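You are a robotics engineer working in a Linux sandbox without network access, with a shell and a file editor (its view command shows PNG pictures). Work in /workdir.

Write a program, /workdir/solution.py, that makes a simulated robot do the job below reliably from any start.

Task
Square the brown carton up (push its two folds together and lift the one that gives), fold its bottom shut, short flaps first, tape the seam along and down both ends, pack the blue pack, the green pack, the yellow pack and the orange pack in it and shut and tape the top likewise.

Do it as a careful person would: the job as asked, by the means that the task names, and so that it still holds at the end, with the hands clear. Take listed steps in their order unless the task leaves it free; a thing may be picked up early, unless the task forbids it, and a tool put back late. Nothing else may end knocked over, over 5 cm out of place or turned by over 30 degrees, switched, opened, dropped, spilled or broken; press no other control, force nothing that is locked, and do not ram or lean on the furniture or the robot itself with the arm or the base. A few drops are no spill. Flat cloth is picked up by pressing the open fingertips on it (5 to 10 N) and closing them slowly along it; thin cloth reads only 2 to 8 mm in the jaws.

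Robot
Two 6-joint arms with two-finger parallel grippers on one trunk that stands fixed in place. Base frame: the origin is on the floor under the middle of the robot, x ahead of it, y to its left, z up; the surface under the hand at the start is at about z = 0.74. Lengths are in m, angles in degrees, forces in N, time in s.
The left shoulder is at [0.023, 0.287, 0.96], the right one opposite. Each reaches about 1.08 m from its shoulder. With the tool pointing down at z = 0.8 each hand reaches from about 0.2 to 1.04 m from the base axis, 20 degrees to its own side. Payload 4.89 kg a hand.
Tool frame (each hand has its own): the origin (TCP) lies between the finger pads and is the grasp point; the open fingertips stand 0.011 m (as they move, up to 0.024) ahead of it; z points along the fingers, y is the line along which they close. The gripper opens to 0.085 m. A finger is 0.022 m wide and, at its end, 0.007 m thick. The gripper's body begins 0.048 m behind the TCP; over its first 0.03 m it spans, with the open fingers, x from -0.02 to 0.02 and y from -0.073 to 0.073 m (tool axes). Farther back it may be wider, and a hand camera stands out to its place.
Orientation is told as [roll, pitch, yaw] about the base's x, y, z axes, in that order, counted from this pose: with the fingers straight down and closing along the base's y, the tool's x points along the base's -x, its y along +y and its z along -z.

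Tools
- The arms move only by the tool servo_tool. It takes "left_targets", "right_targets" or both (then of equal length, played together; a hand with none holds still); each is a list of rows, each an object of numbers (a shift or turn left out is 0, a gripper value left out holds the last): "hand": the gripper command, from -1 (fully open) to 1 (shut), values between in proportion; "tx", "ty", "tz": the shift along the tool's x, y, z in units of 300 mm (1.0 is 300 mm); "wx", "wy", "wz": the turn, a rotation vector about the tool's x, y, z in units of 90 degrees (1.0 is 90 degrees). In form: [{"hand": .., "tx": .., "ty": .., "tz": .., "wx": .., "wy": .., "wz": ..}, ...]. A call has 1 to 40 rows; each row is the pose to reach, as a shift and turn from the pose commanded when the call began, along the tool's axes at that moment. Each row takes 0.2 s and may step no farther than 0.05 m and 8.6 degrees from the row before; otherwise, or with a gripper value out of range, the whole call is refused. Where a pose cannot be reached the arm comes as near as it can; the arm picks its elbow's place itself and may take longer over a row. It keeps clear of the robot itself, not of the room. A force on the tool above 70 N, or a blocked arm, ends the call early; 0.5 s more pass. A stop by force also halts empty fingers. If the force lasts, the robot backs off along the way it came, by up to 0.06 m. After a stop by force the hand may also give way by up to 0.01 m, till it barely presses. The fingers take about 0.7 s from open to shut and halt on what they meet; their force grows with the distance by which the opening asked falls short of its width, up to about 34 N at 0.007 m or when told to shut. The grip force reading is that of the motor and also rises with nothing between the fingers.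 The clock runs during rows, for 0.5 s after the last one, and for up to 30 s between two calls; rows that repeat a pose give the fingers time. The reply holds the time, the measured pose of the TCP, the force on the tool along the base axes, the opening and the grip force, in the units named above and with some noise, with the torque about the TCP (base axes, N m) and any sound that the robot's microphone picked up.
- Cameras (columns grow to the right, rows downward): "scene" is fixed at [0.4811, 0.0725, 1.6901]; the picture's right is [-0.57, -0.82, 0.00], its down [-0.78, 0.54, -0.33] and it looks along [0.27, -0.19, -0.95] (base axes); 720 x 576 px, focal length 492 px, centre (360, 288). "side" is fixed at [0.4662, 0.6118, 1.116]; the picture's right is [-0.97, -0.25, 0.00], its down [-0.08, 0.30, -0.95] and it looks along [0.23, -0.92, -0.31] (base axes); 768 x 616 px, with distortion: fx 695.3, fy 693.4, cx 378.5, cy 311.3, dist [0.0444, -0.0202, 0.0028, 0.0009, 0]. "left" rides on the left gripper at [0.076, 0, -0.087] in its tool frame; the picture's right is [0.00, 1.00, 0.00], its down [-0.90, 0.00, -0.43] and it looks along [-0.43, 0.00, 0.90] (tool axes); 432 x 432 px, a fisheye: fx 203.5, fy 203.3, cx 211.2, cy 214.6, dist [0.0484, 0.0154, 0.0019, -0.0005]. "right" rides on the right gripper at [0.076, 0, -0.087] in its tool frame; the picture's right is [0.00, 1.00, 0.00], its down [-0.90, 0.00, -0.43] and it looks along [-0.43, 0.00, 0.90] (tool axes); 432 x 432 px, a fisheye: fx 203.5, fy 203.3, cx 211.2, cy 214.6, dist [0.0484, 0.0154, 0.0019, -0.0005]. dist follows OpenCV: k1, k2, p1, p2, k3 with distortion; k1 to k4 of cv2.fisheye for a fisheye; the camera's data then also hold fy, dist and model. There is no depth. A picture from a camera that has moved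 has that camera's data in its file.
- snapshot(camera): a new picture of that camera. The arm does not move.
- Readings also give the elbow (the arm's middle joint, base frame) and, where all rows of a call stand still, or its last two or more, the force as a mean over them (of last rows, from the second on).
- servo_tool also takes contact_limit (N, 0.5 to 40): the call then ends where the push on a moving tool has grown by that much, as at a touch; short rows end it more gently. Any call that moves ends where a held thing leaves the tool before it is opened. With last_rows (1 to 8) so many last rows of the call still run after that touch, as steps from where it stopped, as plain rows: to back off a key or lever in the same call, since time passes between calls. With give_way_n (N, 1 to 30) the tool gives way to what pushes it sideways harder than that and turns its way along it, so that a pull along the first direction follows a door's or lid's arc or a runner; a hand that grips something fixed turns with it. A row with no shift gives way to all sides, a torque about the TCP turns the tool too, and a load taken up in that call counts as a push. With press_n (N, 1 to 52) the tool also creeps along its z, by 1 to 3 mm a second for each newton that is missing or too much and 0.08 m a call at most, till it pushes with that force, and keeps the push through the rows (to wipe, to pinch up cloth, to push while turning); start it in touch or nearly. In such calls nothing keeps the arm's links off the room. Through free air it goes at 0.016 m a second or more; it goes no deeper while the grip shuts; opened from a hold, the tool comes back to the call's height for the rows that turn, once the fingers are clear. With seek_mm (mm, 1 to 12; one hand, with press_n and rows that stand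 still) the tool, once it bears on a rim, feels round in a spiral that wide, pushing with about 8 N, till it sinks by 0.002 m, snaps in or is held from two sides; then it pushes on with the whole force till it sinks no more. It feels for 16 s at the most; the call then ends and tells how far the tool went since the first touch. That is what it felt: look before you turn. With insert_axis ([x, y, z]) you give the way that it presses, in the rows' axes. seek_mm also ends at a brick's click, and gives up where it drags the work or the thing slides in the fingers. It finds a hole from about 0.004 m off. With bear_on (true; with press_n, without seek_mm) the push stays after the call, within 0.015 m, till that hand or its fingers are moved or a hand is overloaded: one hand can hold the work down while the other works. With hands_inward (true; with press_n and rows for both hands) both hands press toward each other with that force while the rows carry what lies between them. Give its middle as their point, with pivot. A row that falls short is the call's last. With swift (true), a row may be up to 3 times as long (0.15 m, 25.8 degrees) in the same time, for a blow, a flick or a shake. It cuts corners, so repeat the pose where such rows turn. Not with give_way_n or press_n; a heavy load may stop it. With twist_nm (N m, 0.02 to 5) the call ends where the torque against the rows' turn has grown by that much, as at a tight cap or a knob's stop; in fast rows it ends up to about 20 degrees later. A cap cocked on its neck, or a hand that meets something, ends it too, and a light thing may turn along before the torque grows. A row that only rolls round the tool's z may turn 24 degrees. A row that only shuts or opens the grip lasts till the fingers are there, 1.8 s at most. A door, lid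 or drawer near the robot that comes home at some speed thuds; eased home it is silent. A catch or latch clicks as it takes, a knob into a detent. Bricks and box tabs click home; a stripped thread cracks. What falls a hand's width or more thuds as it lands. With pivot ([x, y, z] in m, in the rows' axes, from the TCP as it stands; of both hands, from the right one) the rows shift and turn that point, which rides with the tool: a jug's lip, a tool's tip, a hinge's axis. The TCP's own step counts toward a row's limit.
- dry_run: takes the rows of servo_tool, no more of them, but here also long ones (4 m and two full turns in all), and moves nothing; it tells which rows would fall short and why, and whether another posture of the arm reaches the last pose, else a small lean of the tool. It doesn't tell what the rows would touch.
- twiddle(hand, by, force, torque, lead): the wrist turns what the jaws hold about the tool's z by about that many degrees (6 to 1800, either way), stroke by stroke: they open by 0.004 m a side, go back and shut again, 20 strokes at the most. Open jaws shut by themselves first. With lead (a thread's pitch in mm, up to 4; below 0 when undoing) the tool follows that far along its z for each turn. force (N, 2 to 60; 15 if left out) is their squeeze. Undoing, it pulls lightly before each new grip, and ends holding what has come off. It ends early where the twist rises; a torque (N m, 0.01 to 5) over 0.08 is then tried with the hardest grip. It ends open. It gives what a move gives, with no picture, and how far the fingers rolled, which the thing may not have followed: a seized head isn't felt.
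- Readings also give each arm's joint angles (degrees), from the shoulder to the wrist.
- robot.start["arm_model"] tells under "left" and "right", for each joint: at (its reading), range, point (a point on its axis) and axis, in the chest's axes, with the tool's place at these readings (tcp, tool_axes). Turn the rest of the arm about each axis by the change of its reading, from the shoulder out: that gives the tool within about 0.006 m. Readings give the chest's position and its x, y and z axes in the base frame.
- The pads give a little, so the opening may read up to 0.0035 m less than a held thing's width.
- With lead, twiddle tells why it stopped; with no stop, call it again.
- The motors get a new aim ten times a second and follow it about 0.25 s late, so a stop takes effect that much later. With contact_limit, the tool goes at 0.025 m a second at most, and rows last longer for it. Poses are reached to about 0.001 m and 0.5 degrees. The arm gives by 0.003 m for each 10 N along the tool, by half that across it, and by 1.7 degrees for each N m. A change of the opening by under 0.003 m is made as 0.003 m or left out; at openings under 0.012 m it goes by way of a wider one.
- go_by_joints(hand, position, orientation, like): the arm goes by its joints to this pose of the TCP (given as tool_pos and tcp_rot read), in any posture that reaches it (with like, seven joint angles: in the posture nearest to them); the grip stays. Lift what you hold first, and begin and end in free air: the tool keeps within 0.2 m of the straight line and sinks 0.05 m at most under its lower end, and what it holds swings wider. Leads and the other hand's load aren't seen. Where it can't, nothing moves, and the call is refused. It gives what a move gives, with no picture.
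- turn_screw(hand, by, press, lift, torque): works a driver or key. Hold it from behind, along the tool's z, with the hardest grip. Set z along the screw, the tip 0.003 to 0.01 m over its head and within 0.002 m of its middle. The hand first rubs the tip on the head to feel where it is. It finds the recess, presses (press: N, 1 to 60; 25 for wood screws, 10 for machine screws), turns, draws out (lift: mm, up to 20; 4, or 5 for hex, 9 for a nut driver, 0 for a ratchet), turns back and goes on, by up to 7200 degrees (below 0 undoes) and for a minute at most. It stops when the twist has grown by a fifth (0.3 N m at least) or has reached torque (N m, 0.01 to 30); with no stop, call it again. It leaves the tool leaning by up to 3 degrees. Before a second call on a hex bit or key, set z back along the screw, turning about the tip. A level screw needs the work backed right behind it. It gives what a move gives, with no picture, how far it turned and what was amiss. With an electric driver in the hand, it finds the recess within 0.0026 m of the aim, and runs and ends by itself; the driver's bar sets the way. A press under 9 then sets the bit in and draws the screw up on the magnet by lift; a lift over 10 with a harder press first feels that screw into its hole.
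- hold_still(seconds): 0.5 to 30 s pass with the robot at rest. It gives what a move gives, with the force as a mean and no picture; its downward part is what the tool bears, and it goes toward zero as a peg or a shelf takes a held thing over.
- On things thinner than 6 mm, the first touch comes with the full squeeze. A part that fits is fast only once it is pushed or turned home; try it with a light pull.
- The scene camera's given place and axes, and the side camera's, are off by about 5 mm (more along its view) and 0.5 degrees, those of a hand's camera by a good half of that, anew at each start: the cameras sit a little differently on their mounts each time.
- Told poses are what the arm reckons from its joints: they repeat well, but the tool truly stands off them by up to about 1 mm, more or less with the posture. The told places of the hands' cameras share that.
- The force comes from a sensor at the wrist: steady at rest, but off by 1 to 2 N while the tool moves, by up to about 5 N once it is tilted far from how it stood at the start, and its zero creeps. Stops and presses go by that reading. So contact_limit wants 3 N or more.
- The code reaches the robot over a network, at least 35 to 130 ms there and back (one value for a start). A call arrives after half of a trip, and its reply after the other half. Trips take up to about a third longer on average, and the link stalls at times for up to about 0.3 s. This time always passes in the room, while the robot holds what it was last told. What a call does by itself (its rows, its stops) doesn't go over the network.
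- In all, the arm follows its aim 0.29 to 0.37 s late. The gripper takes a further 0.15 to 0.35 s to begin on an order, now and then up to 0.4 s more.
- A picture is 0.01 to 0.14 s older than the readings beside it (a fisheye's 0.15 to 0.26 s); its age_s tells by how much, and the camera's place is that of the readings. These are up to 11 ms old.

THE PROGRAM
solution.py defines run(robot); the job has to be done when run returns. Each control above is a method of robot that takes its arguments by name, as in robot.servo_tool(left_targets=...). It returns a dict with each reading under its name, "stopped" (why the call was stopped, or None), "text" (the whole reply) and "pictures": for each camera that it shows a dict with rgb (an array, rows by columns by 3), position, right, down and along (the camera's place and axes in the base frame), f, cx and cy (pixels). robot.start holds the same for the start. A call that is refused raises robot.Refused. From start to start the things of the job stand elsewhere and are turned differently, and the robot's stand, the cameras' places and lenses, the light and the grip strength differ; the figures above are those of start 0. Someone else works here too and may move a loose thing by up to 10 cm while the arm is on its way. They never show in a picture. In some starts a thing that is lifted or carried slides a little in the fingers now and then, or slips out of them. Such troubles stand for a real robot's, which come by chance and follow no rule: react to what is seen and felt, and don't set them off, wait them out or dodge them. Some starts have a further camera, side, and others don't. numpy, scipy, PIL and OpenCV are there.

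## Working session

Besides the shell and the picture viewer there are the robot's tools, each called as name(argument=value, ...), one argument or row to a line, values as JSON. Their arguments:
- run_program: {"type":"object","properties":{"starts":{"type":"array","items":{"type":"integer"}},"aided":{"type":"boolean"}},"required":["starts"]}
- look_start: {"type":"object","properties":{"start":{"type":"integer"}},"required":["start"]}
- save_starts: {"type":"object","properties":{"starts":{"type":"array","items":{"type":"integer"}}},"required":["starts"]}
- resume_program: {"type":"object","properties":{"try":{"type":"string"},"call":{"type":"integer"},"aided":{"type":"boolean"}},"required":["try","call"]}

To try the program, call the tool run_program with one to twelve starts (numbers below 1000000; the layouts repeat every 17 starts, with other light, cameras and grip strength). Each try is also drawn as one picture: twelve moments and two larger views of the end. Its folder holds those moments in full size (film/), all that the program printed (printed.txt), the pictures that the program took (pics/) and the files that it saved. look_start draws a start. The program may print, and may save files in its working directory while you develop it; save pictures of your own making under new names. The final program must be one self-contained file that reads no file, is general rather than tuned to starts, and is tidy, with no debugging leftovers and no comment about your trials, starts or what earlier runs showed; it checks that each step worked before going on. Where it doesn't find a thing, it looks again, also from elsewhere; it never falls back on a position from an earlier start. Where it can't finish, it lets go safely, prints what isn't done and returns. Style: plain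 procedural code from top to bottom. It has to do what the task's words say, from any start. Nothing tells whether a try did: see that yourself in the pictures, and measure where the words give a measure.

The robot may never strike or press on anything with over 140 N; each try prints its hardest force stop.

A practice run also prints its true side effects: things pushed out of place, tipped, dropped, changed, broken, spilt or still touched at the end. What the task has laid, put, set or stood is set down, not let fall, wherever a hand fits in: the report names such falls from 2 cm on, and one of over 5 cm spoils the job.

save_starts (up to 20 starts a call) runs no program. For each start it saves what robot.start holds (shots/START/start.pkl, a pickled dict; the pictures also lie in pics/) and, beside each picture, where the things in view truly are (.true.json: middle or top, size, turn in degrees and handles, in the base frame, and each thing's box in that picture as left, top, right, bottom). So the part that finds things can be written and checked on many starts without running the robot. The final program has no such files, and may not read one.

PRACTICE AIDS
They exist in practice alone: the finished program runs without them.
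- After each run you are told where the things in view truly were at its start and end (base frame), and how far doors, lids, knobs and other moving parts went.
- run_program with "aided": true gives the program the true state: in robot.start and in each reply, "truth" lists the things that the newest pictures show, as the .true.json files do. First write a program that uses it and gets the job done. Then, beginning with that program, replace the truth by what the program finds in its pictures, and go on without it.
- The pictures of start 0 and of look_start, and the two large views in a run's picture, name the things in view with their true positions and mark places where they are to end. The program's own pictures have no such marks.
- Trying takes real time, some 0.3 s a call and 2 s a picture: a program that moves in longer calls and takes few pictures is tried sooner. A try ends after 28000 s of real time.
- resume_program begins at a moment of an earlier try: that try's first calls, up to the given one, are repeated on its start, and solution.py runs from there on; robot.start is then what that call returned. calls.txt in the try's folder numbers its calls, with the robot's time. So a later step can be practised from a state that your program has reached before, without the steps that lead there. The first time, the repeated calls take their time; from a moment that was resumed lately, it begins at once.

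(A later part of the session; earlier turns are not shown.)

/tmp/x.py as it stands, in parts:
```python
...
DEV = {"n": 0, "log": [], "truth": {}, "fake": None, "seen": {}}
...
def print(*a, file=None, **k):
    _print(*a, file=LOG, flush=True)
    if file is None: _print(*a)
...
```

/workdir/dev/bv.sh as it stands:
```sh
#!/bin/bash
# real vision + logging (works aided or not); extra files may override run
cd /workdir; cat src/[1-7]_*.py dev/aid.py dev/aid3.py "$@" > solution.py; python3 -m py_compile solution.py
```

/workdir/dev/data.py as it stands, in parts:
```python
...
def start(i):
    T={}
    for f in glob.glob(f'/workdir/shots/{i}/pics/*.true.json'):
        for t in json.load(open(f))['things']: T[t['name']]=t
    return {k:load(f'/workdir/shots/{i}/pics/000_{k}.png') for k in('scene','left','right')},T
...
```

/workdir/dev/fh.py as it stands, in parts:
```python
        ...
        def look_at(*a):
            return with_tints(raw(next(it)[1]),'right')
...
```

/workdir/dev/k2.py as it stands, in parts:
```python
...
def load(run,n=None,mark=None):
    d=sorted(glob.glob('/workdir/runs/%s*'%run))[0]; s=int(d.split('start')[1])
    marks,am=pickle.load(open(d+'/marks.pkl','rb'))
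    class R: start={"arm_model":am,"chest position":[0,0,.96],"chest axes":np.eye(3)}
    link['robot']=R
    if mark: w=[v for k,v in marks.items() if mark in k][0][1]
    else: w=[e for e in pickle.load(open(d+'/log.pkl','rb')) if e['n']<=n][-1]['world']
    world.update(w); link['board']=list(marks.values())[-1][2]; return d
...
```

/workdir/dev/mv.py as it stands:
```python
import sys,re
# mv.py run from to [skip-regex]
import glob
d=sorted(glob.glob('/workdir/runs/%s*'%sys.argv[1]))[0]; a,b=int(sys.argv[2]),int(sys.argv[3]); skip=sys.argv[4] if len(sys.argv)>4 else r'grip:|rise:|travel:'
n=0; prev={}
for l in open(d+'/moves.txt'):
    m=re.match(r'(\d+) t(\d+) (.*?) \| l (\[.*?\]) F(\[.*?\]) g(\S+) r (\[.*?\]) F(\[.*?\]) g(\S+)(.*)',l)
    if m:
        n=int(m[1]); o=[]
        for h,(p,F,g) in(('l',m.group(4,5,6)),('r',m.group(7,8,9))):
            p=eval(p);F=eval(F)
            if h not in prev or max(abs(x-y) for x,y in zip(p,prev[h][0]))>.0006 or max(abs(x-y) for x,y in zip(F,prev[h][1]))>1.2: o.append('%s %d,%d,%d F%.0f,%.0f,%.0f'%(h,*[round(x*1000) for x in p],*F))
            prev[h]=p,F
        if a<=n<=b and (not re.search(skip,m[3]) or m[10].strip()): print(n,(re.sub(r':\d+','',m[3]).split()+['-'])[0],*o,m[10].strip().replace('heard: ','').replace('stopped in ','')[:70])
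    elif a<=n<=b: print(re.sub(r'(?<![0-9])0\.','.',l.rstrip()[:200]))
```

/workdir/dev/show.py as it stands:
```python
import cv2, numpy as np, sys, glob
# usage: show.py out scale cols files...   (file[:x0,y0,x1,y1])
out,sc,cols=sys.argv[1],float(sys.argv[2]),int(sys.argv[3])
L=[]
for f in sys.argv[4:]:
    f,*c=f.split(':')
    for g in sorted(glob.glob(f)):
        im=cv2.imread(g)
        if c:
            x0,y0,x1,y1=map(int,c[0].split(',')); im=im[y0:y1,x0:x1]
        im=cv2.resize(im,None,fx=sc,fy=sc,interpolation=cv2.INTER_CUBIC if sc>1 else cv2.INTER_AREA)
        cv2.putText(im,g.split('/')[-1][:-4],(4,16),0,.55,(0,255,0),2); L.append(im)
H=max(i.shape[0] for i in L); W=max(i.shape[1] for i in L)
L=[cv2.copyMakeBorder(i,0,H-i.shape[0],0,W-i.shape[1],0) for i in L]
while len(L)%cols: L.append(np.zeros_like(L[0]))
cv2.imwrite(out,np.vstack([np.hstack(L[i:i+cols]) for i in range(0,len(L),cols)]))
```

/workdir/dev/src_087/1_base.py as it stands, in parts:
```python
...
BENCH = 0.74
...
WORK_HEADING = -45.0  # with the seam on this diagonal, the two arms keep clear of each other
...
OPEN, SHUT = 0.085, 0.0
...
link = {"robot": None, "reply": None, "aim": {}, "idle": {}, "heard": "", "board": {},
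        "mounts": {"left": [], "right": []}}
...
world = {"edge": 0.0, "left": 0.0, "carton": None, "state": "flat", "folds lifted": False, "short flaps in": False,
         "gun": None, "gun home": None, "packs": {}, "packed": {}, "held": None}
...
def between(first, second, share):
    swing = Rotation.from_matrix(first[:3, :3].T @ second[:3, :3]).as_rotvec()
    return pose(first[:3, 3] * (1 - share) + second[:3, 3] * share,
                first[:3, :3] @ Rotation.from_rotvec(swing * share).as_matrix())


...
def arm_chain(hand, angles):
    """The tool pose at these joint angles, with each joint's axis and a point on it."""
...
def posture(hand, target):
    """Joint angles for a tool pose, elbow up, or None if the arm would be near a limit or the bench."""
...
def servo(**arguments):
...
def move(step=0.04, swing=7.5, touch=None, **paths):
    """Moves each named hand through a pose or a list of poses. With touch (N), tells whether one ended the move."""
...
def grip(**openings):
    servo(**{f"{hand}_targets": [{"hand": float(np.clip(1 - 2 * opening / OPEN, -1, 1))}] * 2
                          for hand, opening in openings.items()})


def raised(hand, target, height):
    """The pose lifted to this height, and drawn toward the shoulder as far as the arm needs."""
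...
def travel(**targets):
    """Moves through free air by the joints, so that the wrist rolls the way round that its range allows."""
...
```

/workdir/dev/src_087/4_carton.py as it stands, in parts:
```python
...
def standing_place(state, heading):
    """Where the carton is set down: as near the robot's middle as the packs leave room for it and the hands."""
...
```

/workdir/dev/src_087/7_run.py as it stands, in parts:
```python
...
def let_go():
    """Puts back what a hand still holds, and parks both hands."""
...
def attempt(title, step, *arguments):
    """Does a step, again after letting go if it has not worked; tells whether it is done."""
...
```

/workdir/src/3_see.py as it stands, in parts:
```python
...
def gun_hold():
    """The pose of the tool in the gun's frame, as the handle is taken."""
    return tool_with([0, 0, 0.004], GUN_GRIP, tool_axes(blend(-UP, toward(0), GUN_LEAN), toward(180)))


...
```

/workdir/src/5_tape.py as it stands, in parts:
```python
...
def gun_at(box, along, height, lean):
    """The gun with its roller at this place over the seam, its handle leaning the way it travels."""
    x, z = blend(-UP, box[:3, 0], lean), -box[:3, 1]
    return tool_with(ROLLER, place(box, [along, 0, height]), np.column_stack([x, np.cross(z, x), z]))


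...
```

resume_program(
  try="079_start5",
  call=137,
  aided=true,
)

```text
start 5: the program ran to its end; ended at 439 s after 75 calls; force stops 0; side effects: none; picture: runs/092_start5/film.png
truly, at the start (base frame, m): brown carton middle [0.726, -0.178, 0.742], turned -70.0 degrees; blue pack middle [0.934, 0.125, 0.757], turned -163.0 degrees; brown carton inside top [0.686, -0.192, 0.818], turned -70.0 degrees; green pack middle [0.799, 0.041, 0.755], turned -58.0 degrees; yellow pack middle [0.83, 0.149, 0.753], turned 53.0 degrees; orange pack middle [0.681, 0.13, 0.754], turned -102.0 degrees; brown carton back bottom flap middle [0.697, -0.348, 0.751], turned to 0.0 degrees (shut 90.0, open 0.0); brown carton front bottom flap middle [0.645, -0.208, 0.742], turned to 0.0 degrees (shut 90.0, open 0.0); brown carton left bottom flap middle [0.638, -0.178, 0.748], turned to 0.0 degrees (shut 90.0, open 0.0); brown carton right bottom flap middle [0.711, -0.375, 0.744], turned to -0.0 degrees (shut 90.0, open 0.0); brown carton back wall middle [0.778, -0.318, 0.751], turned to 178.0 degrees (shut 90.0, open 0.0); brown carton left wall middle [0.715, -0.149, 0.748], turned to 2.0 degrees (shut 90.0, open 0.0); brown carton right wall middle [0.788, -0.347, 0.744], turned to 2.0 degrees (shut 90.0, open 0.0); brown carton back top flap middle [0.859, -0.288, 0.751], turned to 0.0 degrees (shut 90.0, open 0.0); brown carton left top flap middle [0.793, -0.121, 0.748], turned to 0.0 degrees (shut 90.0, open 0.0); brown carton front top flap middle [0.807, -0.148, 0.742], turned to 0.0 degrees (shut 90.0, open 0.0)
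truly, at the end (base frame, m): brown carton middle [0.639, -0.157, 0.864], turned -49.0 degrees; blue pack middle [0.934, 0.125, 0.757], turned -163.0 degrees; brown carton inside top [0.697, -0.106, 0.906], turned -49.0 degrees; green pack middle [0.799, 0.041, 0.755], turned -58.0 degrees; yellow pack middle [0.83, 0.149, 0.753], turned 53.0 degrees; orange pack middle [0.681, 0.13, 0.754], turned -102.0 degrees
truly, parts that move: brown carton back bottom flap turns from 90 (shut) to 0 (open) degrees: 0 at the start, 0 to 90.3 on the way, 52.1 at the end; brown carton front bottom flap turns from 90 (shut) to 0 (open) degrees: 0 at the start, 0 to 90.3 on the way, 52 at the end; brown carton left bottom flap turns from 90 (shut) to 0 (open) degrees: 0 at the start, 0 to 90 on the way, 87.8 at the end; brown carton right bottom flap turns from 90 (shut) to 0 (open) degrees: -0 at the start, -0 to 90 on the way, 87.8 at the end; brown carton back wall turns from 90 (shut) to 0 (open) degrees: 178 at the start, 91 to 178 on the way, 91 at the end; brown carton left wall turns from 90 (shut) to 0 (open) degrees: 2 at the start, 2 to 89 on the way, 89 at the end; brown carton right wall turns from 90 (shut) to 0 (open) degrees: 2 at the start, 2 to 89 on the way, 89 at the end; brown carton back top flap turns from 90 (shut) to 0 (open) degrees: 0 at the start, 0 to 1.5 on the way, 1.5 at the end
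home [ 0.9074 -0.5487  0.769 ] -2.0204344999303867
handle (array([ 1.0533, -0.5965,  0.7812]), array([-0.5426,  0.8334,  0.105 ]), True) ([1.016, -0.503, 0.767], 123.0, 176, [[1.052, -0.591, 0.761]])
handle (array([ 0.8044, -0.5453,  0.7733]), array([ 0.7333, -0.5727,  0.3664]), False) ([0.877, -0.595, 0.789], -39.0, 90, [[0.805, -0.536, 0.772]])
handle (array([ 0.7956, -0.5557,  0.7813]), array([ 0.531 , -0.8472,  0.0145]), False) ([0.859, -0.619, 0.773], -58.0, 10, [[0.795, -0.549, 0.775]])
RESULT True [ 0.9059 -0.5504  0.769 ] -0.7407314399915174
```

```bash
cd /workdir && cat > dev/x13.py <<'E'
# DEV: drops the gun during put-back, several times, and recovers
def gun_truth():
    look_at("right", np.array([*world["gun"][:2, 3], BENCH]), 0.4); t = DEV["truth"].get("red tape gun")
    return t and (t["centre"], t["yaw"], t["tilt"])
def run(robot):
    link.update(robot=robot, reply=robot.start)
    rng = np.random.default_rng(int(abs(robot.start["right_tool_pos"][0]) * 1e5) + int(robot.start["pictures"]["scene"]["rgb"].sum()))
    attempt("a", let_go); attempt("b", survey)
    flat = world["carton"]; _print("edge %.3f" % world["edge"], "home", gun_truth())
    for k in range(4):
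        if not attempt("take", take_gun): return
        home = world["gun home"]; top = raised("right", home @ gun_hold(), 1.0); s = rng.uniform(-0.3, 0.8)
        if s < 0:
            a = posture("right", top); b = posture("right", gun_at(standing_place("closed", WORK_HEADING), -0.15, 0.116, 41) @ gun_hold())
            travel(right=arm_chain("right", a + (b - a) * -s)[0])
        else:
            travel(right=top); move(step=0.025, right=between(top, home @ gun_hold(), s))
        world["held"] = None
        servo(right_targets=[{"hand": 1 - 2 * rng.uniform(0.023, 0.034) / OPEN}] * 6); grip(right=SHUT)
        world["gun"] = home; let_go(); n = DEV["n"]
        _print("drop %d s=%.2f call %d" % (k, s, n), gun_truth())
        ok = attempt("put the tape gun back", return_gun); let_go()
        _print("   ->", ok, DEV["n"] - n, "calls", gun_truth())
        if not ok: return
E
bash dev/bv.sh dev/x13.py
```

```text
(no output)
```

run_program(
  starts=[0,2,4,7,9,12],
  aided=true,
)

```text
start 0: the program ran to its end; ended at 422 s after 244 calls; force stops 0; side effects: none; picture: runs/093_start0/film.png
truly, at the start (base frame, m): brown carton middle [0.782, -0.224, 0.742], turned -101.0 degrees; blue pack middle [0.623, 0.027, 0.757], turned -38.0 degrees; brown carton inside top [0.741, -0.217, 0.818], turned -101.0 degrees; green pack middle [0.771, -0.018, 0.755], turned 150.0 degrees; yellow pack middle [0.85, 0.106, 0.753], turned -177.0 degrees; orange pack middle [0.859, 0.014, 0.754], turned 99.0 degrees; brown carton back bottom flap middle [0.67, -0.356, 0.751], turned to 0.0 degrees (shut 90.0, open 0.0); brown carton right bottom flap middle [0.668, -0.386, 0.744], turned to -0.0 degrees (shut 90.0, open 0.0); brown carton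 back wall middle [0.755, -0.372, 0.751], turned to 178.0 degrees (shut 90.0, open 0.0); brown carton front bottom flap middle [0.698, -0.208, 0.742], turned to 0.0 degrees (shut 90.0, open 0.0); brown carton left bottom flap middle [0.707, -0.179, 0.748], turned to 0.0 degrees (shut 90.0, open 0.0); brown carton left wall middle [0.788, -0.195, 0.748], turned to 2.0 degrees (shut 90.0, open 0.0); brown carton back top flap middle [0.839, -0.388, 0.751], turned to 0.0 degrees (shut 90.0, open 0.0); red tape gun middle [0.768, -0.574, 0.769], turned 5.0 degrees; brown carton front top flap middle [0.867, -0.24, 0.742], turned to 0.0 degrees (shut 90.0, open 0.0); brown carton left top flap middle [0.869, -0.21, 0.748], turned to 0.0 degrees (shut 90.0, open 0.0)
truly, at the end (base frame, m): brown carton middle [0.775, -0.222, 0.742], turned -101.0 degrees; blue pack middle [0.623, 0.027, 0.757], turned -38.0 degrees; brown carton inside top [0.734, -0.214, 0.818], turned -101.0 degrees; green pack middle [0.771, -0.018, 0.755], turned 150.0 degrees; yellow pack middle [0.85, 0.106, 0.753], turned -177.0 degrees; orange pack middle [0.859, 0.014, 0.754], turned 99.0 degrees; red tape gun middle [0.753, -0.574, 0.769], turned 6.0 degrees; brown carton back top flap middle [0.831, -0.386, 0.751], turned to 0.3 degrees (shut 90.0, open 0.0); yellow plug middle [0.812, -0.785, 0.746], turned -90.0 degrees; brown carton back wall middle [0.746, -0.369, 0.751], turned to 178.0 degrees (shut 90.0, open 0.0); brown carton right bottom flap middle [0.66, -0.383, 0.745], turned to 0.2 degrees (shut 90.0, open 0.0); yellow lead middle [0.688, -0.81, 0.743]; yellow plug middle [0.812, -0.835, 0.746], turned -90.0 degrees; brown carton back bottom flap middle [0.662, -0.353, 0.751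], turned to 0.2 degrees (shut 90.0, open 0.0); yellow plug middle [0.812, -0.885, 0.746], turned -90.0 degrees; carton leaflet middle [1.053, -0.3, 0.873], turned -94.0 degrees
truly, parts that move: brown carton back bottom flap turns from 90 (shut) to 0 (open) degrees: 0 at the start, 0 to 0.3 on the way, 0.2 at the end; brown carton right bottom flap turns from 90 (shut) to 0 (open) degrees: -0 at the start, -0 to 0.2 on the way, 0.2 at the end; brown carton back wall turns from 90 (shut) to 0 (open) degrees: 178 at the start, 178 to 178 on the way, 178 at the end; brown carton front bottom flap turns from 90 (shut) to 0 (open) degrees: 0 at the start, 0 to 0.2 on the way, 0.2 at the end; brown carton left bottom flap turns from 90 (shut) to 0 (open) degrees: 0 at the start, 0 to 0.4 on the way, 0.2 at the end; brown carton left wall turns from 90 (shut) to 0 (open) degrees: 2 at the start, 2 to 2 on the way, 2 at the end; brown carton back top flap turns from 90 (shut) to 0 (open) degrees: 0 at the start, 0 to 0.3 on the way, 0.3 at the end; brown carton front top flap turns from 90 (shut) to 0 (open) degrees: 0 at the start, 0 to 0.3 on the way, 0.3 at the end
edge 0.554 home ([0.768, -0.574, 0.769], 5.0, 0)
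drop 0 s=0.19 call 37 ([0.724, -0.621, 0.769], 17.0, 0)
   -> True 44 calls ([0.767, -0.573, 0.769], 5.0, 0)
drop 1 s=-0.05 call 100 ([0.809, -0.606, 0.769], 37.0, 0)
   -> True 36 calls ([0.767, -0.571, 0.769], 5.0, 0)
drop 2 s=0.38 call 156 ([0.729, -0.595, 0.769], -4.0, 0)
   -> True 42 calls ([0.767, -0.572, 0.769], 5.0, 0)
drop 3 s=-0.24 call 217 ([0.742, -0.343, 0.781], 12.0, 1)
   -> True 25 calls ([0.753, -0.574, 0.769], 6.0, 0)

start 2: the program ran to its end; ended at 384 s after 237 calls; force stops 0; side effects: none; picture: runs/093_start2/film.png
truly, at the start (base frame, m): blue pack middle [0.656, 0.085, 0.757], turned -68.0 degrees; brown carton inside top [0.789, -0.075, 0.818], turned -109.0 degrees; green pack middle [0.884, 0.115, 0.755], turned -31.0 degrees; yellow pack middle [0.748, 0.169, 0.753], turned 111.0 degrees; orange pack middle [0.655, 0.175, 0.754], turned 11.0 degrees; brown carton back bottom flap middle [0.697, -0.201, 0.751], turned to 0.0 degrees (shut 90.0, open 0.0); brown carton right bottom flap middle [0.691, -0.231, 0.744], turned to -0.0 degrees (shut 90.0, open 0.0); brown carton front bottom flap middle [0.747, -0.06, 0.742], turned to 0.0 degrees (shut 90.0, open 0.0); brown carton back wall middle [0.778, -0.23, 0.751], turned to 178.0 degrees (shut 90.0, open 0.0); brown carton right wall middle [0.768, -0.259, 0.744], turned to 2.0 degrees (shut 90.0, open 0.0); brown carton left bottom flap middle [0.761, -0.033, 0.748], turned to 0.0 degrees (shut 90.0, open 0.0); brown carton left wall middle [0.838, -0.06, 0.748], turned to 2.0 degrees (shut 90.0, open 0.0); brown carton back top flap middle [0.86, -0.259, 0.751], turned to 0.0 degrees (shut 90.0, open 0.0); brown carton right top flap middle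 [0.846, -0.286, 0.744], turned to -0.0 degrees (shut 90.0, open 0.0)
truly, at the end (base frame, m): blue pack middle [0.656, 0.085, 0.757], turned -68.0 degrees; brown carton inside top [0.799, -0.068, 0.818], turned -114.0 degrees; green pack middle [0.884, 0.115, 0.755], turned -31.0 degrees; yellow pack middle [0.748, 0.169, 0.753], turned 111.0 degrees; orange pack middle [0.655, 0.175, 0.754], turned 11.0 degrees; red tape gun middle [0.783, -0.449, 0.769], turned 39.0 degrees; brown carton right top flap middle [0.84, -0.283, 0.745], turned to 0.3 degrees (shut 90.0, open 0.0); brown carton back top flap middle [0.856, -0.257, 0.751], turned to 0.0 degrees (shut 90.0, open 0.0); brown carton right wall middle [0.764, -0.25, 0.744], turned to 2.0 degrees (shut 90.0, open 0.0); brown carton back wall middle [0.777, -0.222, 0.751], turned to 178.0 degrees (shut 90.0, open 0.0); yellow plug middle [0.812, -0.685, 0.746], turned -90.0 degrees; brown carton right bottom flap middle [0.689, -0.216, 0.745], turned to 0.8 degrees (shut 90.0, open 0.0); brown carton back bottom flap middle [0.698, -0.187, 0.751], turned to -0.7 degrees (shut 90.0, open 0.0); yellow plug middle [0.812, -0.735, 0.746], turned -90.0 degrees; yellow lead middle [0.688, -0.71, 0.743]; yellow cable reel middle [1.151, -0.52, 0.775], turned 0.0 degrees
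truly, parts that move: brown carton back bottom flap turns from 90 (shut) to 0 (open) degrees: 0 at the start, -0.7 to 0 on the way, -0.7 at the end; brown carton right bottom flap turns from 90 (shut) to 0 (open) degrees: -0 at the start, -0 to 0.8 on the way, 0.8 at the end; brown carton front bottom flap turns from 90 (shut) to 0 (open) degrees: 0 at the start, 0 to 0.1 on the way, 0.1 at the end; brown carton back wall turns from 90 (shut) to 0 (open) degrees: 178 at the start, 178 to 178 on the way, 178 at the end; brown carton right wall turns from 90 (shut) to 0 (open) degrees: 2 at the start, 2 to 2 on the way, 2 at the end; brown carton left bottom flap turns from 90 (shut) to 0 (open) degrees: 0 at the start, 0 to 0.1 on the way, 0.1 at the end; brown carton left wall turns from 90 (shut) to 0 (open) degrees: 2 at the start, 2 to 2 on the way, 2 at the end; brown carton back top flap turns from 90 (shut) to 0 (open) degrees: 0 at the start, 0 to 0 on the way, 0 at the end
edge 0.554 home ([0.778, -0.44, 0.769], 32.0, 0)
drop 0 s=0.79 call 39 ([0.782, -0.452, 0.769], 37.0, 0)
   -> True 13 calls ([0.782, -0.452, 0.769], 37.0, 0)
drop 1 s=0.41 call 72 ([0.786, -0.515, 0.769], 58.0, 0)
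   -> True 36 calls ([0.782, -0.449, 0.769], 38.0, 0)
drop 2 s=0.06 call 128 ([0.758, -0.511, 0.769], 1.0, 0)
   -> True 44 calls ([0.783, -0.449, 0.769], 38.0, 0)
drop 3 s=-0.16 call 191 ([0.713, -0.355, 0.773], 40.0, 5)
   -> True 44 calls ([0.783, -0.449, 0.769], 39.0, 0)

start 4: the program ran to its end; ended at 391 s after 221 calls; force stops 0; side effects: none; picture: runs/093_start4/film.png
truly, at the start (base frame, m): blue pack middle [0.705, 0.086, 0.757], turned -6.0 degrees; brown carton inside top [0.812, -0.112, 0.818], turned -84.0 degrees; green pack middle [0.814, 0.116, 0.755], turned -61.0 degrees; yellow pack middle [0.924, 0.195, 0.753], turned -68.0 degrees; orange pack middle [0.722, 0.224, 0.754], turned -47.0 degrees; brown carton right bottom flap middle [0.79, -0.296, 0.744], turned to -0.0 degrees (shut 90.0, open 0.0); brown carton back bottom flap middle [0.783, -0.266, 0.751], turned to 0.0 degrees (shut 90.0, open 0.0); brown carton right wall middle [0.872, -0.288, 0.744], turned to 2.0 degrees (shut 90.0, open 0.0); brown carton back wall middle [0.869, -0.257, 0.751], turned to 178.0 degrees (shut 90.0, open 0.0); red tape gun middle [0.903, -0.473, 0.769], turned 7.0 degrees; brown carton right top flap middle [0.954, -0.279, 0.744], turned to -0.0 degrees (shut 90.0, open 0.0); brown carton back top flap middle [0.955, -0.249, 0.751], turned to 0.0 degrees (shut 90.0, open 0.0); brown carton front bottom flap middle [0.768, -0.117, 0.742], turned to 0.0 degrees (shut 90.0, open 0.0); brown carton left bottom flap middle [0.769, -0.087, 0.748], turned to 0.0 degrees (shut 90.0, open 0.0); brown carton left wall middle [0.851, -0.078, 0.748], turned to 2.0 degrees (shut 90.0, open 0.0); yellow lead middle [0.788, -0.71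, 0.743]
truly, at the end (base frame, m): blue pack middle [0.705, 0.086, 0.757], turned -6.0 degrees; brown carton inside top [0.813, -0.111, 0.818], turned -85.0 degrees; green pack middle [0.814, 0.116, 0.755], turned -61.0 degrees; yellow pack middle [0.924, 0.195, 0.753], turned -68.0 degrees; orange pack middle [0.722, 0.224, 0.754], turned -47.0 degrees; red tape gun middle [0.877, -0.477, 0.769], turned 10.0 degrees; brown carton right wall middle [0.871, -0.287, 0.744], turned to 2.0 degrees (shut 90.0, open 0.0); brown carton right bottom flap middle [0.789, -0.294, 0.744], turned to 0.0 degrees (shut 90.0, open 0.0); brown carton back wall middle [0.869, -0.256, 0.751], turned to 178.0 degrees (shut 90.0, open 0.0); yellow plug middle [0.912, -0.685, 0.746], turned -90.0 degrees; brown carton back bottom flap middle [0.783, -0.264, 0.751], turned to 0.4 degrees (shut 90.0, open 0.0); brown carton right top flap middle [0.953, -0.279, 0.745], turned to 0.3 degrees (shut 90.0, open 0.0); brown carton back top flap middle [0.955, -0.249, 0.751], turned to 0.1 degrees (shut 90.0, open 0.0); yellow lead middle [0.788, -0.71, 0.743]; yellow plug middle [0.912, -0.735, 0.746], turned -90.0 degrees; yellow plug middle [0.912, -0.785, 0.746], turned -90.0 degrees
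truly, parts that move: brown carton right bottom flap turns from 90 (shut) to 0 (open) degrees: -0 at the start, -0 to 0.4 on the way, 0 at the end; brown carton back bottom flap turns from 90 (shut) to 0 (open) degrees: 0 at the start, 0 to 0.4 on the way, 0.4 at the end; brown carton right wall turns from 90 (shut) to 0 (open) degrees: 2 at the start, 2 to 2 on the way, 2 at the end; brown carton back wall turns from 90 (shut) to 0 (open) degrees: 178 at the start, 178 to 178 on the way, 178 at the end; brown carton right top flap turns from 90 (shut) to 0 (open) degrees: -0 at the start, -0 to 0.3 on the way, 0.3 at the end; brown carton back top flap turns from 90 (shut) to 0 (open) degrees: 0 at the start, 0 to 0.4 on the way, 0.1 at the end; brown carton front bottom flap turns from 90 (shut) to 0 (open) degrees: 0 at the start, 0 to 0.1 on the way, 0.1 at the end; brown carton left bottom flap turns from 90 (shut) to 0 (open) degrees: 0 at the start, 0 to 0.3 on the way, 0.2 at the end
edge 0.654 home ([0.903, -0.473, 0.769], 7.0, 0)
drop 0 s=-0.15 call 38 ([0.89, -0.432, 0.77], 44.0, 1)
   -> True 34 calls ([0.904, -0.472, 0.769], 7.0, 0)
drop 1 s=0.24 call 92 ([0.899, -0.558, 0.769], 54.0, 0)
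   -> True 23 calls ([0.892, -0.474, 0.769], 9.0, 0)
drop 2 s=0.68 call 135 ([0.887, -0.536, 0.769], 40.0, 0)
   -> True 40 calls ([0.892, -0.474, 0.769], 9.0, 0)
drop 3 s=-0.21 call 194 ([0.825, -0.274, 0.78], 6.0, 2)
   -> True 25 calls ([0.877, -0.477, 0.769], 10.0, 0)

start 7: the program crashed; ended at 355 s after 218 calls; force stops 0; side effects: wr plug0a was pushed out of place; picture: runs/093_start7/film.png
truly, at the start (base frame, m): brown carton middle [0.876, -0.182, 0.742], turned -74.0 degrees; blue pack middle [0.805, 0.122, 0.757], turned 61.0 degrees; brown carton inside top [0.836, -0.193, 0.818], turned -74.0 degrees; green pack middle [0.864, 0.014, 0.755], turned 45.0 degrees; yellow pack middle [0.916, 0.112, 0.753], turned -76.0 degrees; orange pack middle [1.002, 0.0, 0.754], turned -66.0 degrees; brown carton back bottom flap middle [0.834, -0.349, 0.751], turned to 0.0 degrees (shut 90.0, open 0.0); brown carton right bottom flap middle [0.846, -0.377, 0.744], turned to -0.0 degrees (shut 90.0, open 0.0); brown carton front bottom flap middle [0.793, -0.205, 0.742], turned to 0.0 degrees (shut 90.0, open 0.0); brown carton left bottom flap middle [0.789, -0.175, 0.748], turned to 0.0 degrees (shut 90.0, open 0.0); brown carton back wall middle [0.917, -0.326, 0.751], turned to 178.0 degrees (shut 90.0, open 0.0); brown carton right wall middle [0.926, -0.355, 0.744], turned to 2.0 degrees (shut 90.0, open 0.0)
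truly, at the end (base frame, m): brown carton middle [0.876, -0.182, 0.742], turned -74.0 degrees; blue pack middle [0.805, 0.122, 0.757], turned 61.0 degrees; brown carton inside top [0.836, -0.193, 0.818], turned -74.0 degrees; green pack middle [0.864, 0.014, 0.755], turned 45.0 degrees; yellow pack middle [0.916, 0.112, 0.753], turned -76.0 degrees; orange pack middle [1.002, 0.0, 0.754], turned -66.0 degrees; red tape gun middle [0.923, -0.578, 0.772], turned 11.0 degrees; brown carton right bottom flap middle [0.846, -0.377, 0.744], turned to -0.0 degrees (shut 90.0, open 0.0); brown carton back bottom flap middle [0.834, -0.349, 0.751], turned to 0.0 degrees (shut 90.0, open 0.0); brown carton right wall middle [0.926, -0.355, 0.744], turned to 2.0 degrees (shut 90.0, open 0.0); yellow lead middle [0.84, -0.772, 0.743]; brown carton back wall middle [0.917, -0.326, 0.751], turned to 178.0 degrees (shut 90.0, open 0.0); yellow plug middle [0.959, -0.791, 0.747], turned -111.0 degrees; brown carton right top flap middle [1.005, -0.332, 0.744], turned to -0.0 degrees (shut 90.0, open 0.0); yellow plug middle [0.96, -0.81, 0.747], turned -98.0 degrees; brown carton back top flap middle [1.0, -0.302, 0.751], turned to 0.0 degrees (shut 90.0, open 0.0)
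truly, parts that move: brown carton back bottom flap turns from 90 (shut) to 0 (open) degrees: 0 at the start, 0 to 0 on the way, 0 at the end; brown carton right bottom flap turns from 90 (shut) to 0 (open) degrees: -0 at the start, -0 to -0 on the way, -0 at the end; brown carton front bottom flap turns from 90 (shut) to 0 (open) degrees: 0 at the start, 0 to 0 on the way, 0 at the end; brown carton left bottom flap turns from 90 (shut) to 0 (open) degrees: 0 at the start, 0 to 0 on the way, 0 at the end; brown carton back wall turns from 90 (shut) to 0 (open) degrees: 178 at the start, 178 to 178 on the way, 178 at the end; brown carton right wall turns from 90 (shut) to 0 (open) degrees: 2 at the start, 2 to 2 on the way, 2 at the end; brown carton left wall turns from 90 (shut) to 0 (open) degrees: 2 at the start, 2 to 2 on the way, 2 at the end; brown carton back top flap turns from 90 (shut) to 0 (open) degrees: 0 at the start, 0 to 0 on the way, 0 at the end
edge 0.700 home ([0.93, -0.534, 0.769], 4.0, 0)
drop 0 s=0.45 call 42 ([0.906, -0.548, 0.769], -2.0, 0)
Picking the tape gun up: the tape gun has slipped out of the fingers.
Trying to put the tape gun back: the tape gun is not to be seen.
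   -> True 160 calls ([0.928, -0.533, 0.769], 5.0, 0)
Traceback (most recent call last):
  File "solution.py", line 1775, in run
    travel(right=top); move(step=0.025, right=between(top, home @ gun_hold(), s))
                       ~~~~^^^^^^^^^^^^^^^^^^^^^^^^^^^^^^^^^^^^^^^^^^^^^^^^^^^^^^
  File "solution.py", line 286, in move
    reply = servo(**{f"{hand}_targets": [servo_row(link["aim"][hand], row) for row in sent[hand]] for hand in sent},
  File "solution.py", line 1687, in servo
    r = _servo(**a); DEV["n"] += 1
  File "solution.py", line 255, in servo
    raise Slip(f"the {held['name']} has slipped out of the fingers")
<run_path>.Slip: the tape gun has slipped out of the fingers

start 9: the program ran to its end; ended at 472 s after 281 calls; force stops 0; side effects: none; picture: runs/093_start9/film.png
truly, at the start (base frame, m): brown carton middle [0.647, -0.168, 0.742], turned -80.0 degrees; blue pack middle [0.625, 0.077, 0.757], turned 120.0 degrees; brown carton inside top [0.605, -0.176, 0.818], turned -80.0 degrees; green pack middle [0.582, 0.184, 0.755], turned 174.0 degrees; yellow pack middle [0.744, 0.021, 0.753], turned 37.0 degrees; orange pack middle [0.813, 0.204, 0.754], turned 68.0 degrees; brown carton back wall middle [0.672, -0.316, 0.751], turned to 178.0 degrees (shut 90.0, open 0.0); brown carton back bottom flap middle [0.587, -0.331, 0.751], turned to 0.0 degrees (shut 90.0, open 0.0); brown carton right wall middle [0.678, -0.346, 0.744], turned to 2.0 degrees (shut 90.0, open 0.0); brown carton right bottom flap middle [0.596, -0.36, 0.744], turned to -0.0 degrees (shut 90.0, open 0.0); brown carton back top flap middle [0.757, -0.301, 0.751], turned to 0.0 degrees (shut 90.0, open 0.0); brown carton front bottom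 flap middle [0.561, -0.183, 0.742], turned to 0.0 degrees (shut 90.0, open 0.0); brown carton left wall middle [0.641, -0.139, 0.748], turned to 2.0 degrees (shut 90.0, open 0.0); brown carton left bottom flap middle [0.56, -0.153, 0.748], turned to 0.0 degrees (shut 90.0, open 0.0); brown carton front top flap middle [0.732, -0.153, 0.742], turned to 0.0 degrees (shut 90.0, open 0.0); brown carton left top flap middle [0.723, -0.124, 0.748], turned to 0.0 degrees (shut 90.0, open 0.0)
truly, at the end (base frame, m): brown carton middle [0.651, -0.161, 0.742], turned -82.0 degrees; blue pack middle [0.625, 0.077, 0.757], turned 120.0 degrees; brown carton inside top [0.609, -0.167, 0.819], turned -82.0 degrees; green pack middle [0.582, 0.184, 0.755], turned 174.0 degrees; yellow pack middle [0.744, 0.021, 0.753], turned 37.0 degrees; orange pack middle [0.813, 0.204, 0.754], turned 68.0 degrees; red tape gun middle [0.695, -0.515, 0.769], turned 29.0 degrees; yellow plug middle [0.762, -0.685, 0.747], turned -90.0 degrees; brown carton right wall middle [0.676, -0.339, 0.744], turned to 2.0 degrees (shut 90.0, open 0.0); brown carton back wall middle [0.672, -0.309, 0.751], turned to 178.0 degrees (shut 90.0, open 0.0); yellow plug middle [0.762, -0.735, 0.747], turned -90.0 degrees; yellow lead middle [0.638, -0.71, 0.743]; brown carton back top flap middle [0.757, -0.297, 0.751], turned to 0.4 degrees (shut 90.0, open 0.0); brown carton right bottom flap middle [0.594, -0.35, 0.744], turned to 0.0 degrees (shut 90.0, open 0.0); brown carton back bottom flap middle [0.586, -0.321, 0.751], turned to 0.3 degrees (shut 90.0, open 0.0); yellow plug middle [0.762, -0.785, 0.746], turned -90.0 degrees
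truly, parts that move: brown carton back wall turns from 90 (shut) to 0 (open) degrees: 178 at the start, 178 to 178 on the way, 178 at the end; brown carton back bottom flap turns from 90 (shut) to 0 (open) degrees: 0 at the start, 0 to 0.3 on the way, 0.3 at the end; brown carton right wall turns from 90 (shut) to 0 (open) degrees: 2 at the start, 2 to 2 on the way, 2 at the end; brown carton right bottom flap turns from 90 (shut) to 0 (open) degrees: -0 at the start, -0 to 0.1 on the way, 0 at the end; brown carton back top flap turns from 90 (shut) to 0 (open) degrees: 0 at the start, 0 to 0.4 on the way, 0.4 at the end; brown carton front bottom flap turns from 90 (shut) to 0 (open) degrees: 0 at the start, -0.1 to 0 on the way, -0.1 at the end; brown carton left wall turns from 90 (shut) to 0 (open) degrees: 2 at the start, 2 to 2 on the way, 2 at the end; brown carton left bottom flap turns from 90 (shut) to 0 (open) degrees: 0 at the start, 0 to 0.2 on the way, 0.2 at the end
edge 0.506 home ([0.703, -0.503, 0.769], 27.0, 0)
drop 0 s=-0.10 call 36 ([0.722, -0.431, 0.775], 11.0, 6)
   -> True 44 calls ([0.706, -0.504, 0.769], 27.0, 0)
drop 1 s=0.22 call 100 ([0.692, -0.531, 0.769], 15.0, 0)
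   -> True 42 calls ([0.707, -0.505, 0.769], 28.0, 0)
drop 2 s=-0.27 call 161 ([0.73, -0.334, 0.779], -8.0, 2)
   -> True 25 calls ([0.694, -0.515, 0.769], 28.0, 0)
drop 3 s=0.30 call 206 ([0.766, -0.641, 0.768], 58.0, 177)
   -> True 73 calls ([0.695, -0.515, 0.769], 29.0, 0)

start 12: the program ran to its end; ended at 694 s after 409 calls; force stops 0; side effects: pk gun on the floor; picture: runs/093_start12/film.png
truly, at the start (base frame, m): brown carton middle [0.741, -0.242, 0.742], turned -88.0 degrees; blue pack middle [0.645, -0.05, 0.757], turned 126.0 degrees; brown carton inside top [0.699, -0.243, 0.818], turned -88.0 degrees; green pack middle [0.749, -0.062, 0.755], turned 92.0 degrees; yellow pack middle [0.87, -0.078, 0.753], turned -127.0 degrees; orange pack middle [0.8, 0.068, 0.754], turned -160.0 degrees; brown carton back bottom flap middle [0.66, -0.394, 0.751], turned to 0.0 degrees (shut 90.0, open 0.0); brown carton front bottom flap middle [0.654, -0.245, 0.742], turned to 0.0 degrees (shut 90.0, open 0.0); brown carton right bottom flap middle [0.664, -0.424, 0.744], turned to -0.0 degrees (shut 90.0, open 0.0); brown carton left bottom flap middle [0.657, -0.214, 0.748], turned to 0.0 degrees (shut 90.0, open 0.0); brown carton back wall middle [0.746, -0.391, 0.751], turned to 178.0 degrees (shut 90.0, open 0.0); brown carton right wall middle [0.747, -0.422, 0.744], turned to 2.0 degrees (shut 90.0, open 0.0); brown carton left wall middle [0.74, -0.212, 0.748], turned to 2.0 degrees (shut 90.0, open 0.0); brown carton back top flap middle [0.832, -0.389, 0.751], turned to 0.0 degrees (shut 90.0, open 0.0); brown carton right top flap middle [0.829, -0.419, 0.744], turned to -0.0 degrees (shut 90.0, open 0.0); brown carton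 left top flap middle [0.822, -0.209, 0.748], turned to 0.0 degrees (shut 90.0, open 0.0)
truly, at the end (base frame, m): brown carton middle [0.731, -0.245, 0.742], turned -55.0 degrees; blue pack middle [0.645, -0.05, 0.757], turned 126.0 degrees; brown carton inside top [0.696, -0.269, 0.819], turned -55.0 degrees; green pack middle [0.749, -0.061, 0.755], turned 93.0 degrees; yellow pack middle [0.87, -0.078, 0.753], turned -127.0 degrees; orange pack middle [0.8, 0.068, 0.754], turned -160.0 degrees; brown carton right bottom flap middle [0.765, -0.44, 0.744], turned to -0.1 degrees (shut 90.0, open 0.0); yellow plug middle [0.81, -0.867, 0.747], turned -103.0 degrees; brown carton back bottom flap middle [0.745, -0.418, 0.751], turned to 0.5 degrees (shut 90.0, open 0.0); yellow plug middle [0.812, -0.885, 0.747], turned -90.0 degrees; brown carton right wall middle [0.833, -0.394, 0.744], turned to 2.0 degrees (shut 90.0, open 0.0); yellow lead middle [0.688, -0.864, 0.743]; brown carton back wall middle [0.816, -0.369, 0.751], turned to 178.0 degrees (shut 90.0, open 0.0); yellow plug middle [0.812, -0.935, 0.746], turned -90.0 degrees; black cable reel middle [1.081, -0.82, 0.775], turned 0.0 degrees; brown carton right top flap middle [0.901, -0.347, 0.744], turned to -0.0 degrees (shut 90.0, open 0.0)
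truly, parts that move: brown carton back bottom flap turns from 90 (shut) to 0 (open) degrees: 0 at the start, 0 to 0.5 on the way, 0.5 at the end; brown carton front bottom flap turns from 90 (shut) to 0 (open) degrees: 0 at the start, 0 to 0.2 on the way, 0.2 at the end; brown carton right bottom flap turns from 90 (shut) to 0 (open) degrees: -0 at the start, -0.1 to 0.1 on the way, -0.1 at the end; brown carton left bottom flap turns from 90 (shut) to 0 (open) degrees: 0 at the start, 0 to 0 on the way, -0 at the end; brown carton back wall turns from 90 (shut) to 0 (open) degrees: 178 at the start, 178 to 178 on the way, 178 at the end; brown carton right wall turns from 90 (shut) to 0 (open) degrees: 2 at the start, 2 to 2 on the way, 2 at the end; brown carton left wall turns from 90 (shut) to 0 (open) degrees: 2 at the start, 2 to 2 on the way, 2 at the end; brown carton back top flap turns from 90 (shut) to 0 (open) degrees: 0 at the start, -1.2 to 0 on the way, -1.2 at the end
edge 0.554 home ([0.77, -0.635, 0.769], -7.0, 0)
drop 0 s=-0.09 call 34 ([0.699, -0.586, 0.769], -11.0, 0)
   -> True 44 calls ([0.771, -0.635, 0.769], -6.0, 0)
drop 1 s=0.63 call 98 ([0.748, -0.647, 0.769], 9.0, 0)
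   -> True 42 calls ([0.771, -0.635, 0.769], -6.0, 0)
drop 2 s=-0.01 call 159 ([0.664, -0.713, 0.767], 64.0, 176)
   -> True 77 calls ([0.772, -0.634, 0.769], -6.0, 0)
drop 3 s=-0.12 call 255 None
Trying to put the tape gun back: the tape gun is not to be seen.
Trying to put the tape gun back: the tape gun is not to be seen.
Trying to put the tape gun back: the tape gun is not to be seen.
Trying to put the tape gun back: the tape gun is not to be seen.
Trying to put the tape gun back: the tape gun is not to be seen.
Trying to put the tape gun back: the tape gun is not to be seen.
   -> False 152 calls None
```

```bash
cd /workdir && python3 dev/mv.py 093_start7 40 205 'xxxx' | grep -v "look_at\|mount" | cut -c1-150 | head -150
```

```text
40 withdraw r 846,-558,925 F-1,1,2 
41 withdraw r 846,-557,1050 F-0,1,2 
42 travel r 399,-498,1099 F0,-1,0 
43 travel r 908,-530,1053 F-0,-1,0 
== 44 put the tape gun back
45 travel l 401,450,1101 F-0,1,0 r 998,-424,1002 F0,1,1 
47 travel r 999,-615,1001 F-0,1,1 
49 travel l 401,450,1101 F-0,1,1 r 860,-594,1002 F-0,-0,1 
51 travel l 400,450,1101 F0,1,-0 r 862,-403,1004 F0,1,1 
53 travel l 400,449,1101 F0,0,0 r 935,-536,987 F0,0,0 
   >> 54 gun (array([ .9036, -.5493]), -2) -2.4 -1.3 h.3
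55 travel r 999,-425,1001 F-1,0,1 
57 travel r 999,-614,1001 F0,1,0 
59 travel l 400,450,1101 F-0,1,0 r 862,-592,1002 F0,-0,0 
61 travel r 861,-404,1002 F-0,-1,0 
63 travel r 912,-551,986 F0,0,0 
   >> 64 gun (array([ .9028, -.5492]), -2) -3.2 -1.2 h.2
65 grip r 912,-551,987 F0,1,0 
66 travel r 837,-563,1000 F-0,1,2 
67 come_down r 837,-563,832 F0,1,2 
68 close_on_handle r 837,-562,772 F-0,1,2 
69 grip 
   >> 70 handle [ 2.5  2.2 -.2  .9] (array([3.6, .9, .3]), 0) roller [376.  56.  29.]
71 lift_gun r 837,-563,802 F-1,1,-2 
Picking the tape gun up: the tape gun has slipped out of the fingers.
72 rise r 838,-563,1000 F0,1,2 
73 travel r 998,-424,1001 F-0,1,1 
75 travel r 1001,-614,1001 F0,1,1 
77 travel r 860,-593,1003 F-0,0,0 
79 travel r 861,-404,1004 F-0,-0,-0 
81 travel r 999,-292,1002 F-1,1,0 
83 travel r 949,-519,1001 F0,1,0 
85 travel r 911,-550,986 F0,0,1 
   >> 86 gun None
87 travel r 912,-430,1037 F0,-0,0 
   >> 88 gun None
89 travel r 400,-500,1098 F0,-0,0 
   >> 90 gun None
91 travel r 911,-670,1038 F0,0,0 
   >> 92 gun None
93 travel r 828,-557,1030 F-0,-0,0 
   >> 94 gun None
95 travel r 934,-545,1064 F-0,-0,0 
   >> 96 gun None
Trying to put the tape gun back: the tape gun is not to be seen.
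97 travel r 400,-498,1097 F-1,-0,0 
98 travel r 998,-423,1000 F-1,0,1 
100 travel r 1000,-615,1000 F0,-0,1 
102 travel l 401,449,1101 F-0,0,1 r 861,-593,1002 F-1,-0,0 
104 travel r 862,-404,1003 F0,-0,0 
106 travel r 998,-291,1002 F-1,0,0 
108 travel r 949,-519,1001 F-0,0,1 
110 grip r 949,-519,1000 F0,0,0 
111 travel r 800,-674,1000 F1,1,1 
112 come_down r 800,-674,849 F-0,-0,0 
113 fetch_gun r 807,-678,761 F-0,0,2 row 20 (right hand): the force on the tool changed by as much as was a
114 grip r 807,-677,765 F-0,3,8 
115 fetch_gun r 829,-558,822 F-0,-1,-4 
116 roll_onto_edge r 830,-560,819 F-4,-0,9 
117 grip r 830,-560,819 F-3,1,6 
118 fetch_gun r 810,-634,837 F-4,1,6 
119 rise r 810,-633,1000 F-3,1,5 
120 travel r 934,-536,987 F-0,-1,0 
   >> 121 gun None
122 travel r 920,-629,1010 F0,0,0 
   >> 123 gun None
124 travel r 999,-425,1000 F-0,0,0 
126 travel l 401,449,1101 F-0,0,1 r 1000,-615,1000 F0,1,-0 
128 travel r 859,-592,1004 F0,0,0 
130 travel r 863,-404,1002 F-0,-0,-0 
132 travel r 924,-616,1010 F-0,-0,1 
   >> 133 gun None
134 travel r 746,-732,1006 F-0,0,0 
136 travel r 904,-384,1004 F-0,-0,0 
138 grip 
139 travel r 807,-562,1000 F-0,0,0 
140 come_down r 808,-562,831 F0,-0,1 
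141 close_on_handle r 808,-562,771 F0,0,1 
142 grip r 808,-562,771 F-0,0,2 
143 lay_gun_flat r 808,-562,784 F-2,0,2 
144 grip r 808,-562,783 F-2,1,2 
145 lay_gun_flat r 766,-603,838 F-1,1,4 
146 rise r 766,-603,1000 F-2,0,3 
147 travel l 401,450,1101 F-0,1,0 r 999,-424,1001 F-0,0,0 
149 travel l 401,449,1101 F-1,1,1 r 1000,-617,1000 F-0,0,1 
151 travel r 860,-592,1003 F-0,-0,1 
153 travel r 861,-404,1003 F0,-1,0 
155 travel r 925,-615,1009 F0,0,1 
   >> 156 gun (array([ .8743, -.6208]), -48) -2.7 .2 h-.4
157 grip 
158 travel r 819,-583,1000 F1,-0,0 
159 come_down r 819,-583,832 F0,0,1 
160 close_on_handle r 819,-583,772 F1,0,1 
161 grip 
   >> 162 handle [2.6 .4 .2 2.5] (array([2.5, 1. , .4]), 0) roller [502. -94.  29.]
163 lift_gun r 819,-584,801 F1,0,-4 
164 rise l 400,449,1101 F-1,1,1 r 819,-583,970 F1,0,-4 
   >> 165 handle [ 9.1 -1.4 18.4 13.3] (array([ -3.4,   .6, -39.9]), 24) roller [488. -99. 135.]
166 travel r 863,-556,1000 F-0,1,-2 
   >> 167 handle [  8.9  -1.4  11.7 -26.4] (array([ -3.1,   1.1, -40. ]), 24) roller [347.  78. 166.]
168 put_gun_back l 400,450,1101 F0,1,1 r 843,-560,766 F-1,-0,34 
169 put_gun_back l 400,450,1101 F-1,1,1 r 843,-560,766 F-2,2,5 row 2 (right hand): the force on the tool changed by as much as was as
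170 grip r 843,-560,766 F0,1,1 
171 rise r 842,-560,999 F0,1,1 
172 rise 
173 travel r 999,-425,1000 F-0,0,1 
175 travel r 999,-614,1001 F-0,0,1 
177 travel r 862,-594,1002 F0,0,0 
179 travel r 861,-404,1005 F0,-0,0 
181 travel r 936,-534,987 F-0,0,1 
   >> 182 gun (array([ .9036, -.5381]), 6) -2.4 -.1 h.9
183 grip 
184 travel r 840,-561,1000 F0,0,3 
185 come_down r 841,-561,831 F-1,1,4 
186 close_on_handle r 840,-561,772 F-0,0,3 
187 grip 
   >> 188 handle [2.4 1.8 .1 .2] (array([ 3.3,  .5, -.1]), 0) roller [349.  69.  29.]
189 lift_gun r 840,-561,801 F-0,1,-2 
190 rise r 840,-561,970 F-1,1,-2 
   >> 191 handle [2.6 1.3 4.4 2.8] (array([ 4.1,  .6, -2.2]), 3) roller [349.  70. 220.]
192 travel r 864,-556,999 F-1,1,-2 
   >> 193 handle [2.6 1.3 4.6 3.7] (array([ 3.5,  1.5, -2.5]), 3) roller [351.  94. 248.]
194 put_gun_back r 861,-556,796 F-0,1,-1 
195 put_gun_back r 861,-556,771 F-1,1,0 row 9 (right hand): the force on the tool changed by as much as was as
196 grip r 861,-556,771 F-0,1,2 
197 rise r 862,-556,1000 F-0,0,2 
198 travel r 935,-536,987 F0,0,0 
   >> 199 gun (array([ .9252, -.533 ]), 5) -2.8 .0 h.5
200 withdraw r 931,-535,1021 F0,1,0 
201 withdraw r 931,-535,1050 F-0,0,-0 
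202 travel r 400,-499,1100 F0,-1,0 
203 travel r 906,-531,1054 F0,1,-0 
== 204 take
205 travel r 934,-534,986 F1,0,0 
   >> 206 gun (array([ .9248, -.5333]), 6) -3.2 -.3 h.6
```

```bash
cd /workdir && python3 - <<'E'
import pickle,glob
d='runs/093_start7'; L=pickle.load(open(d+'/log.pkl','rb'))
P=[f for f in sorted(glob.glob(d+'/pics/*.png'),key=lambda f:int(f.split('/')[-1].split('_')[0])) if '/000_' not in f]
want=[50,78,100,127,150,175]; o=[]
for e,f in zip(L,P):
    if e['n'] in (50,76,78,101,127,129,150,176): o.append(f); print(e['n'],f)
open('/tmp/l','w').write(' '.join(o))
E
python3 dev/show.py /tmp/a.png 0.9 4 $(cat /tmp/l)
```

```text
50 runs/093_start7/pics/064_right.png
76 runs/093_start7/pics/096_right.png
78 runs/093_start7/pics/098_right.png
101 runs/093_start7/pics/124_right.png
127 runs/093_start7/pics/154_right.png
129 runs/093_start7/pics/156_right.png
150 runs/093_start7/pics/180_right.png
176 runs/093_start7/pics/208_right.png
```

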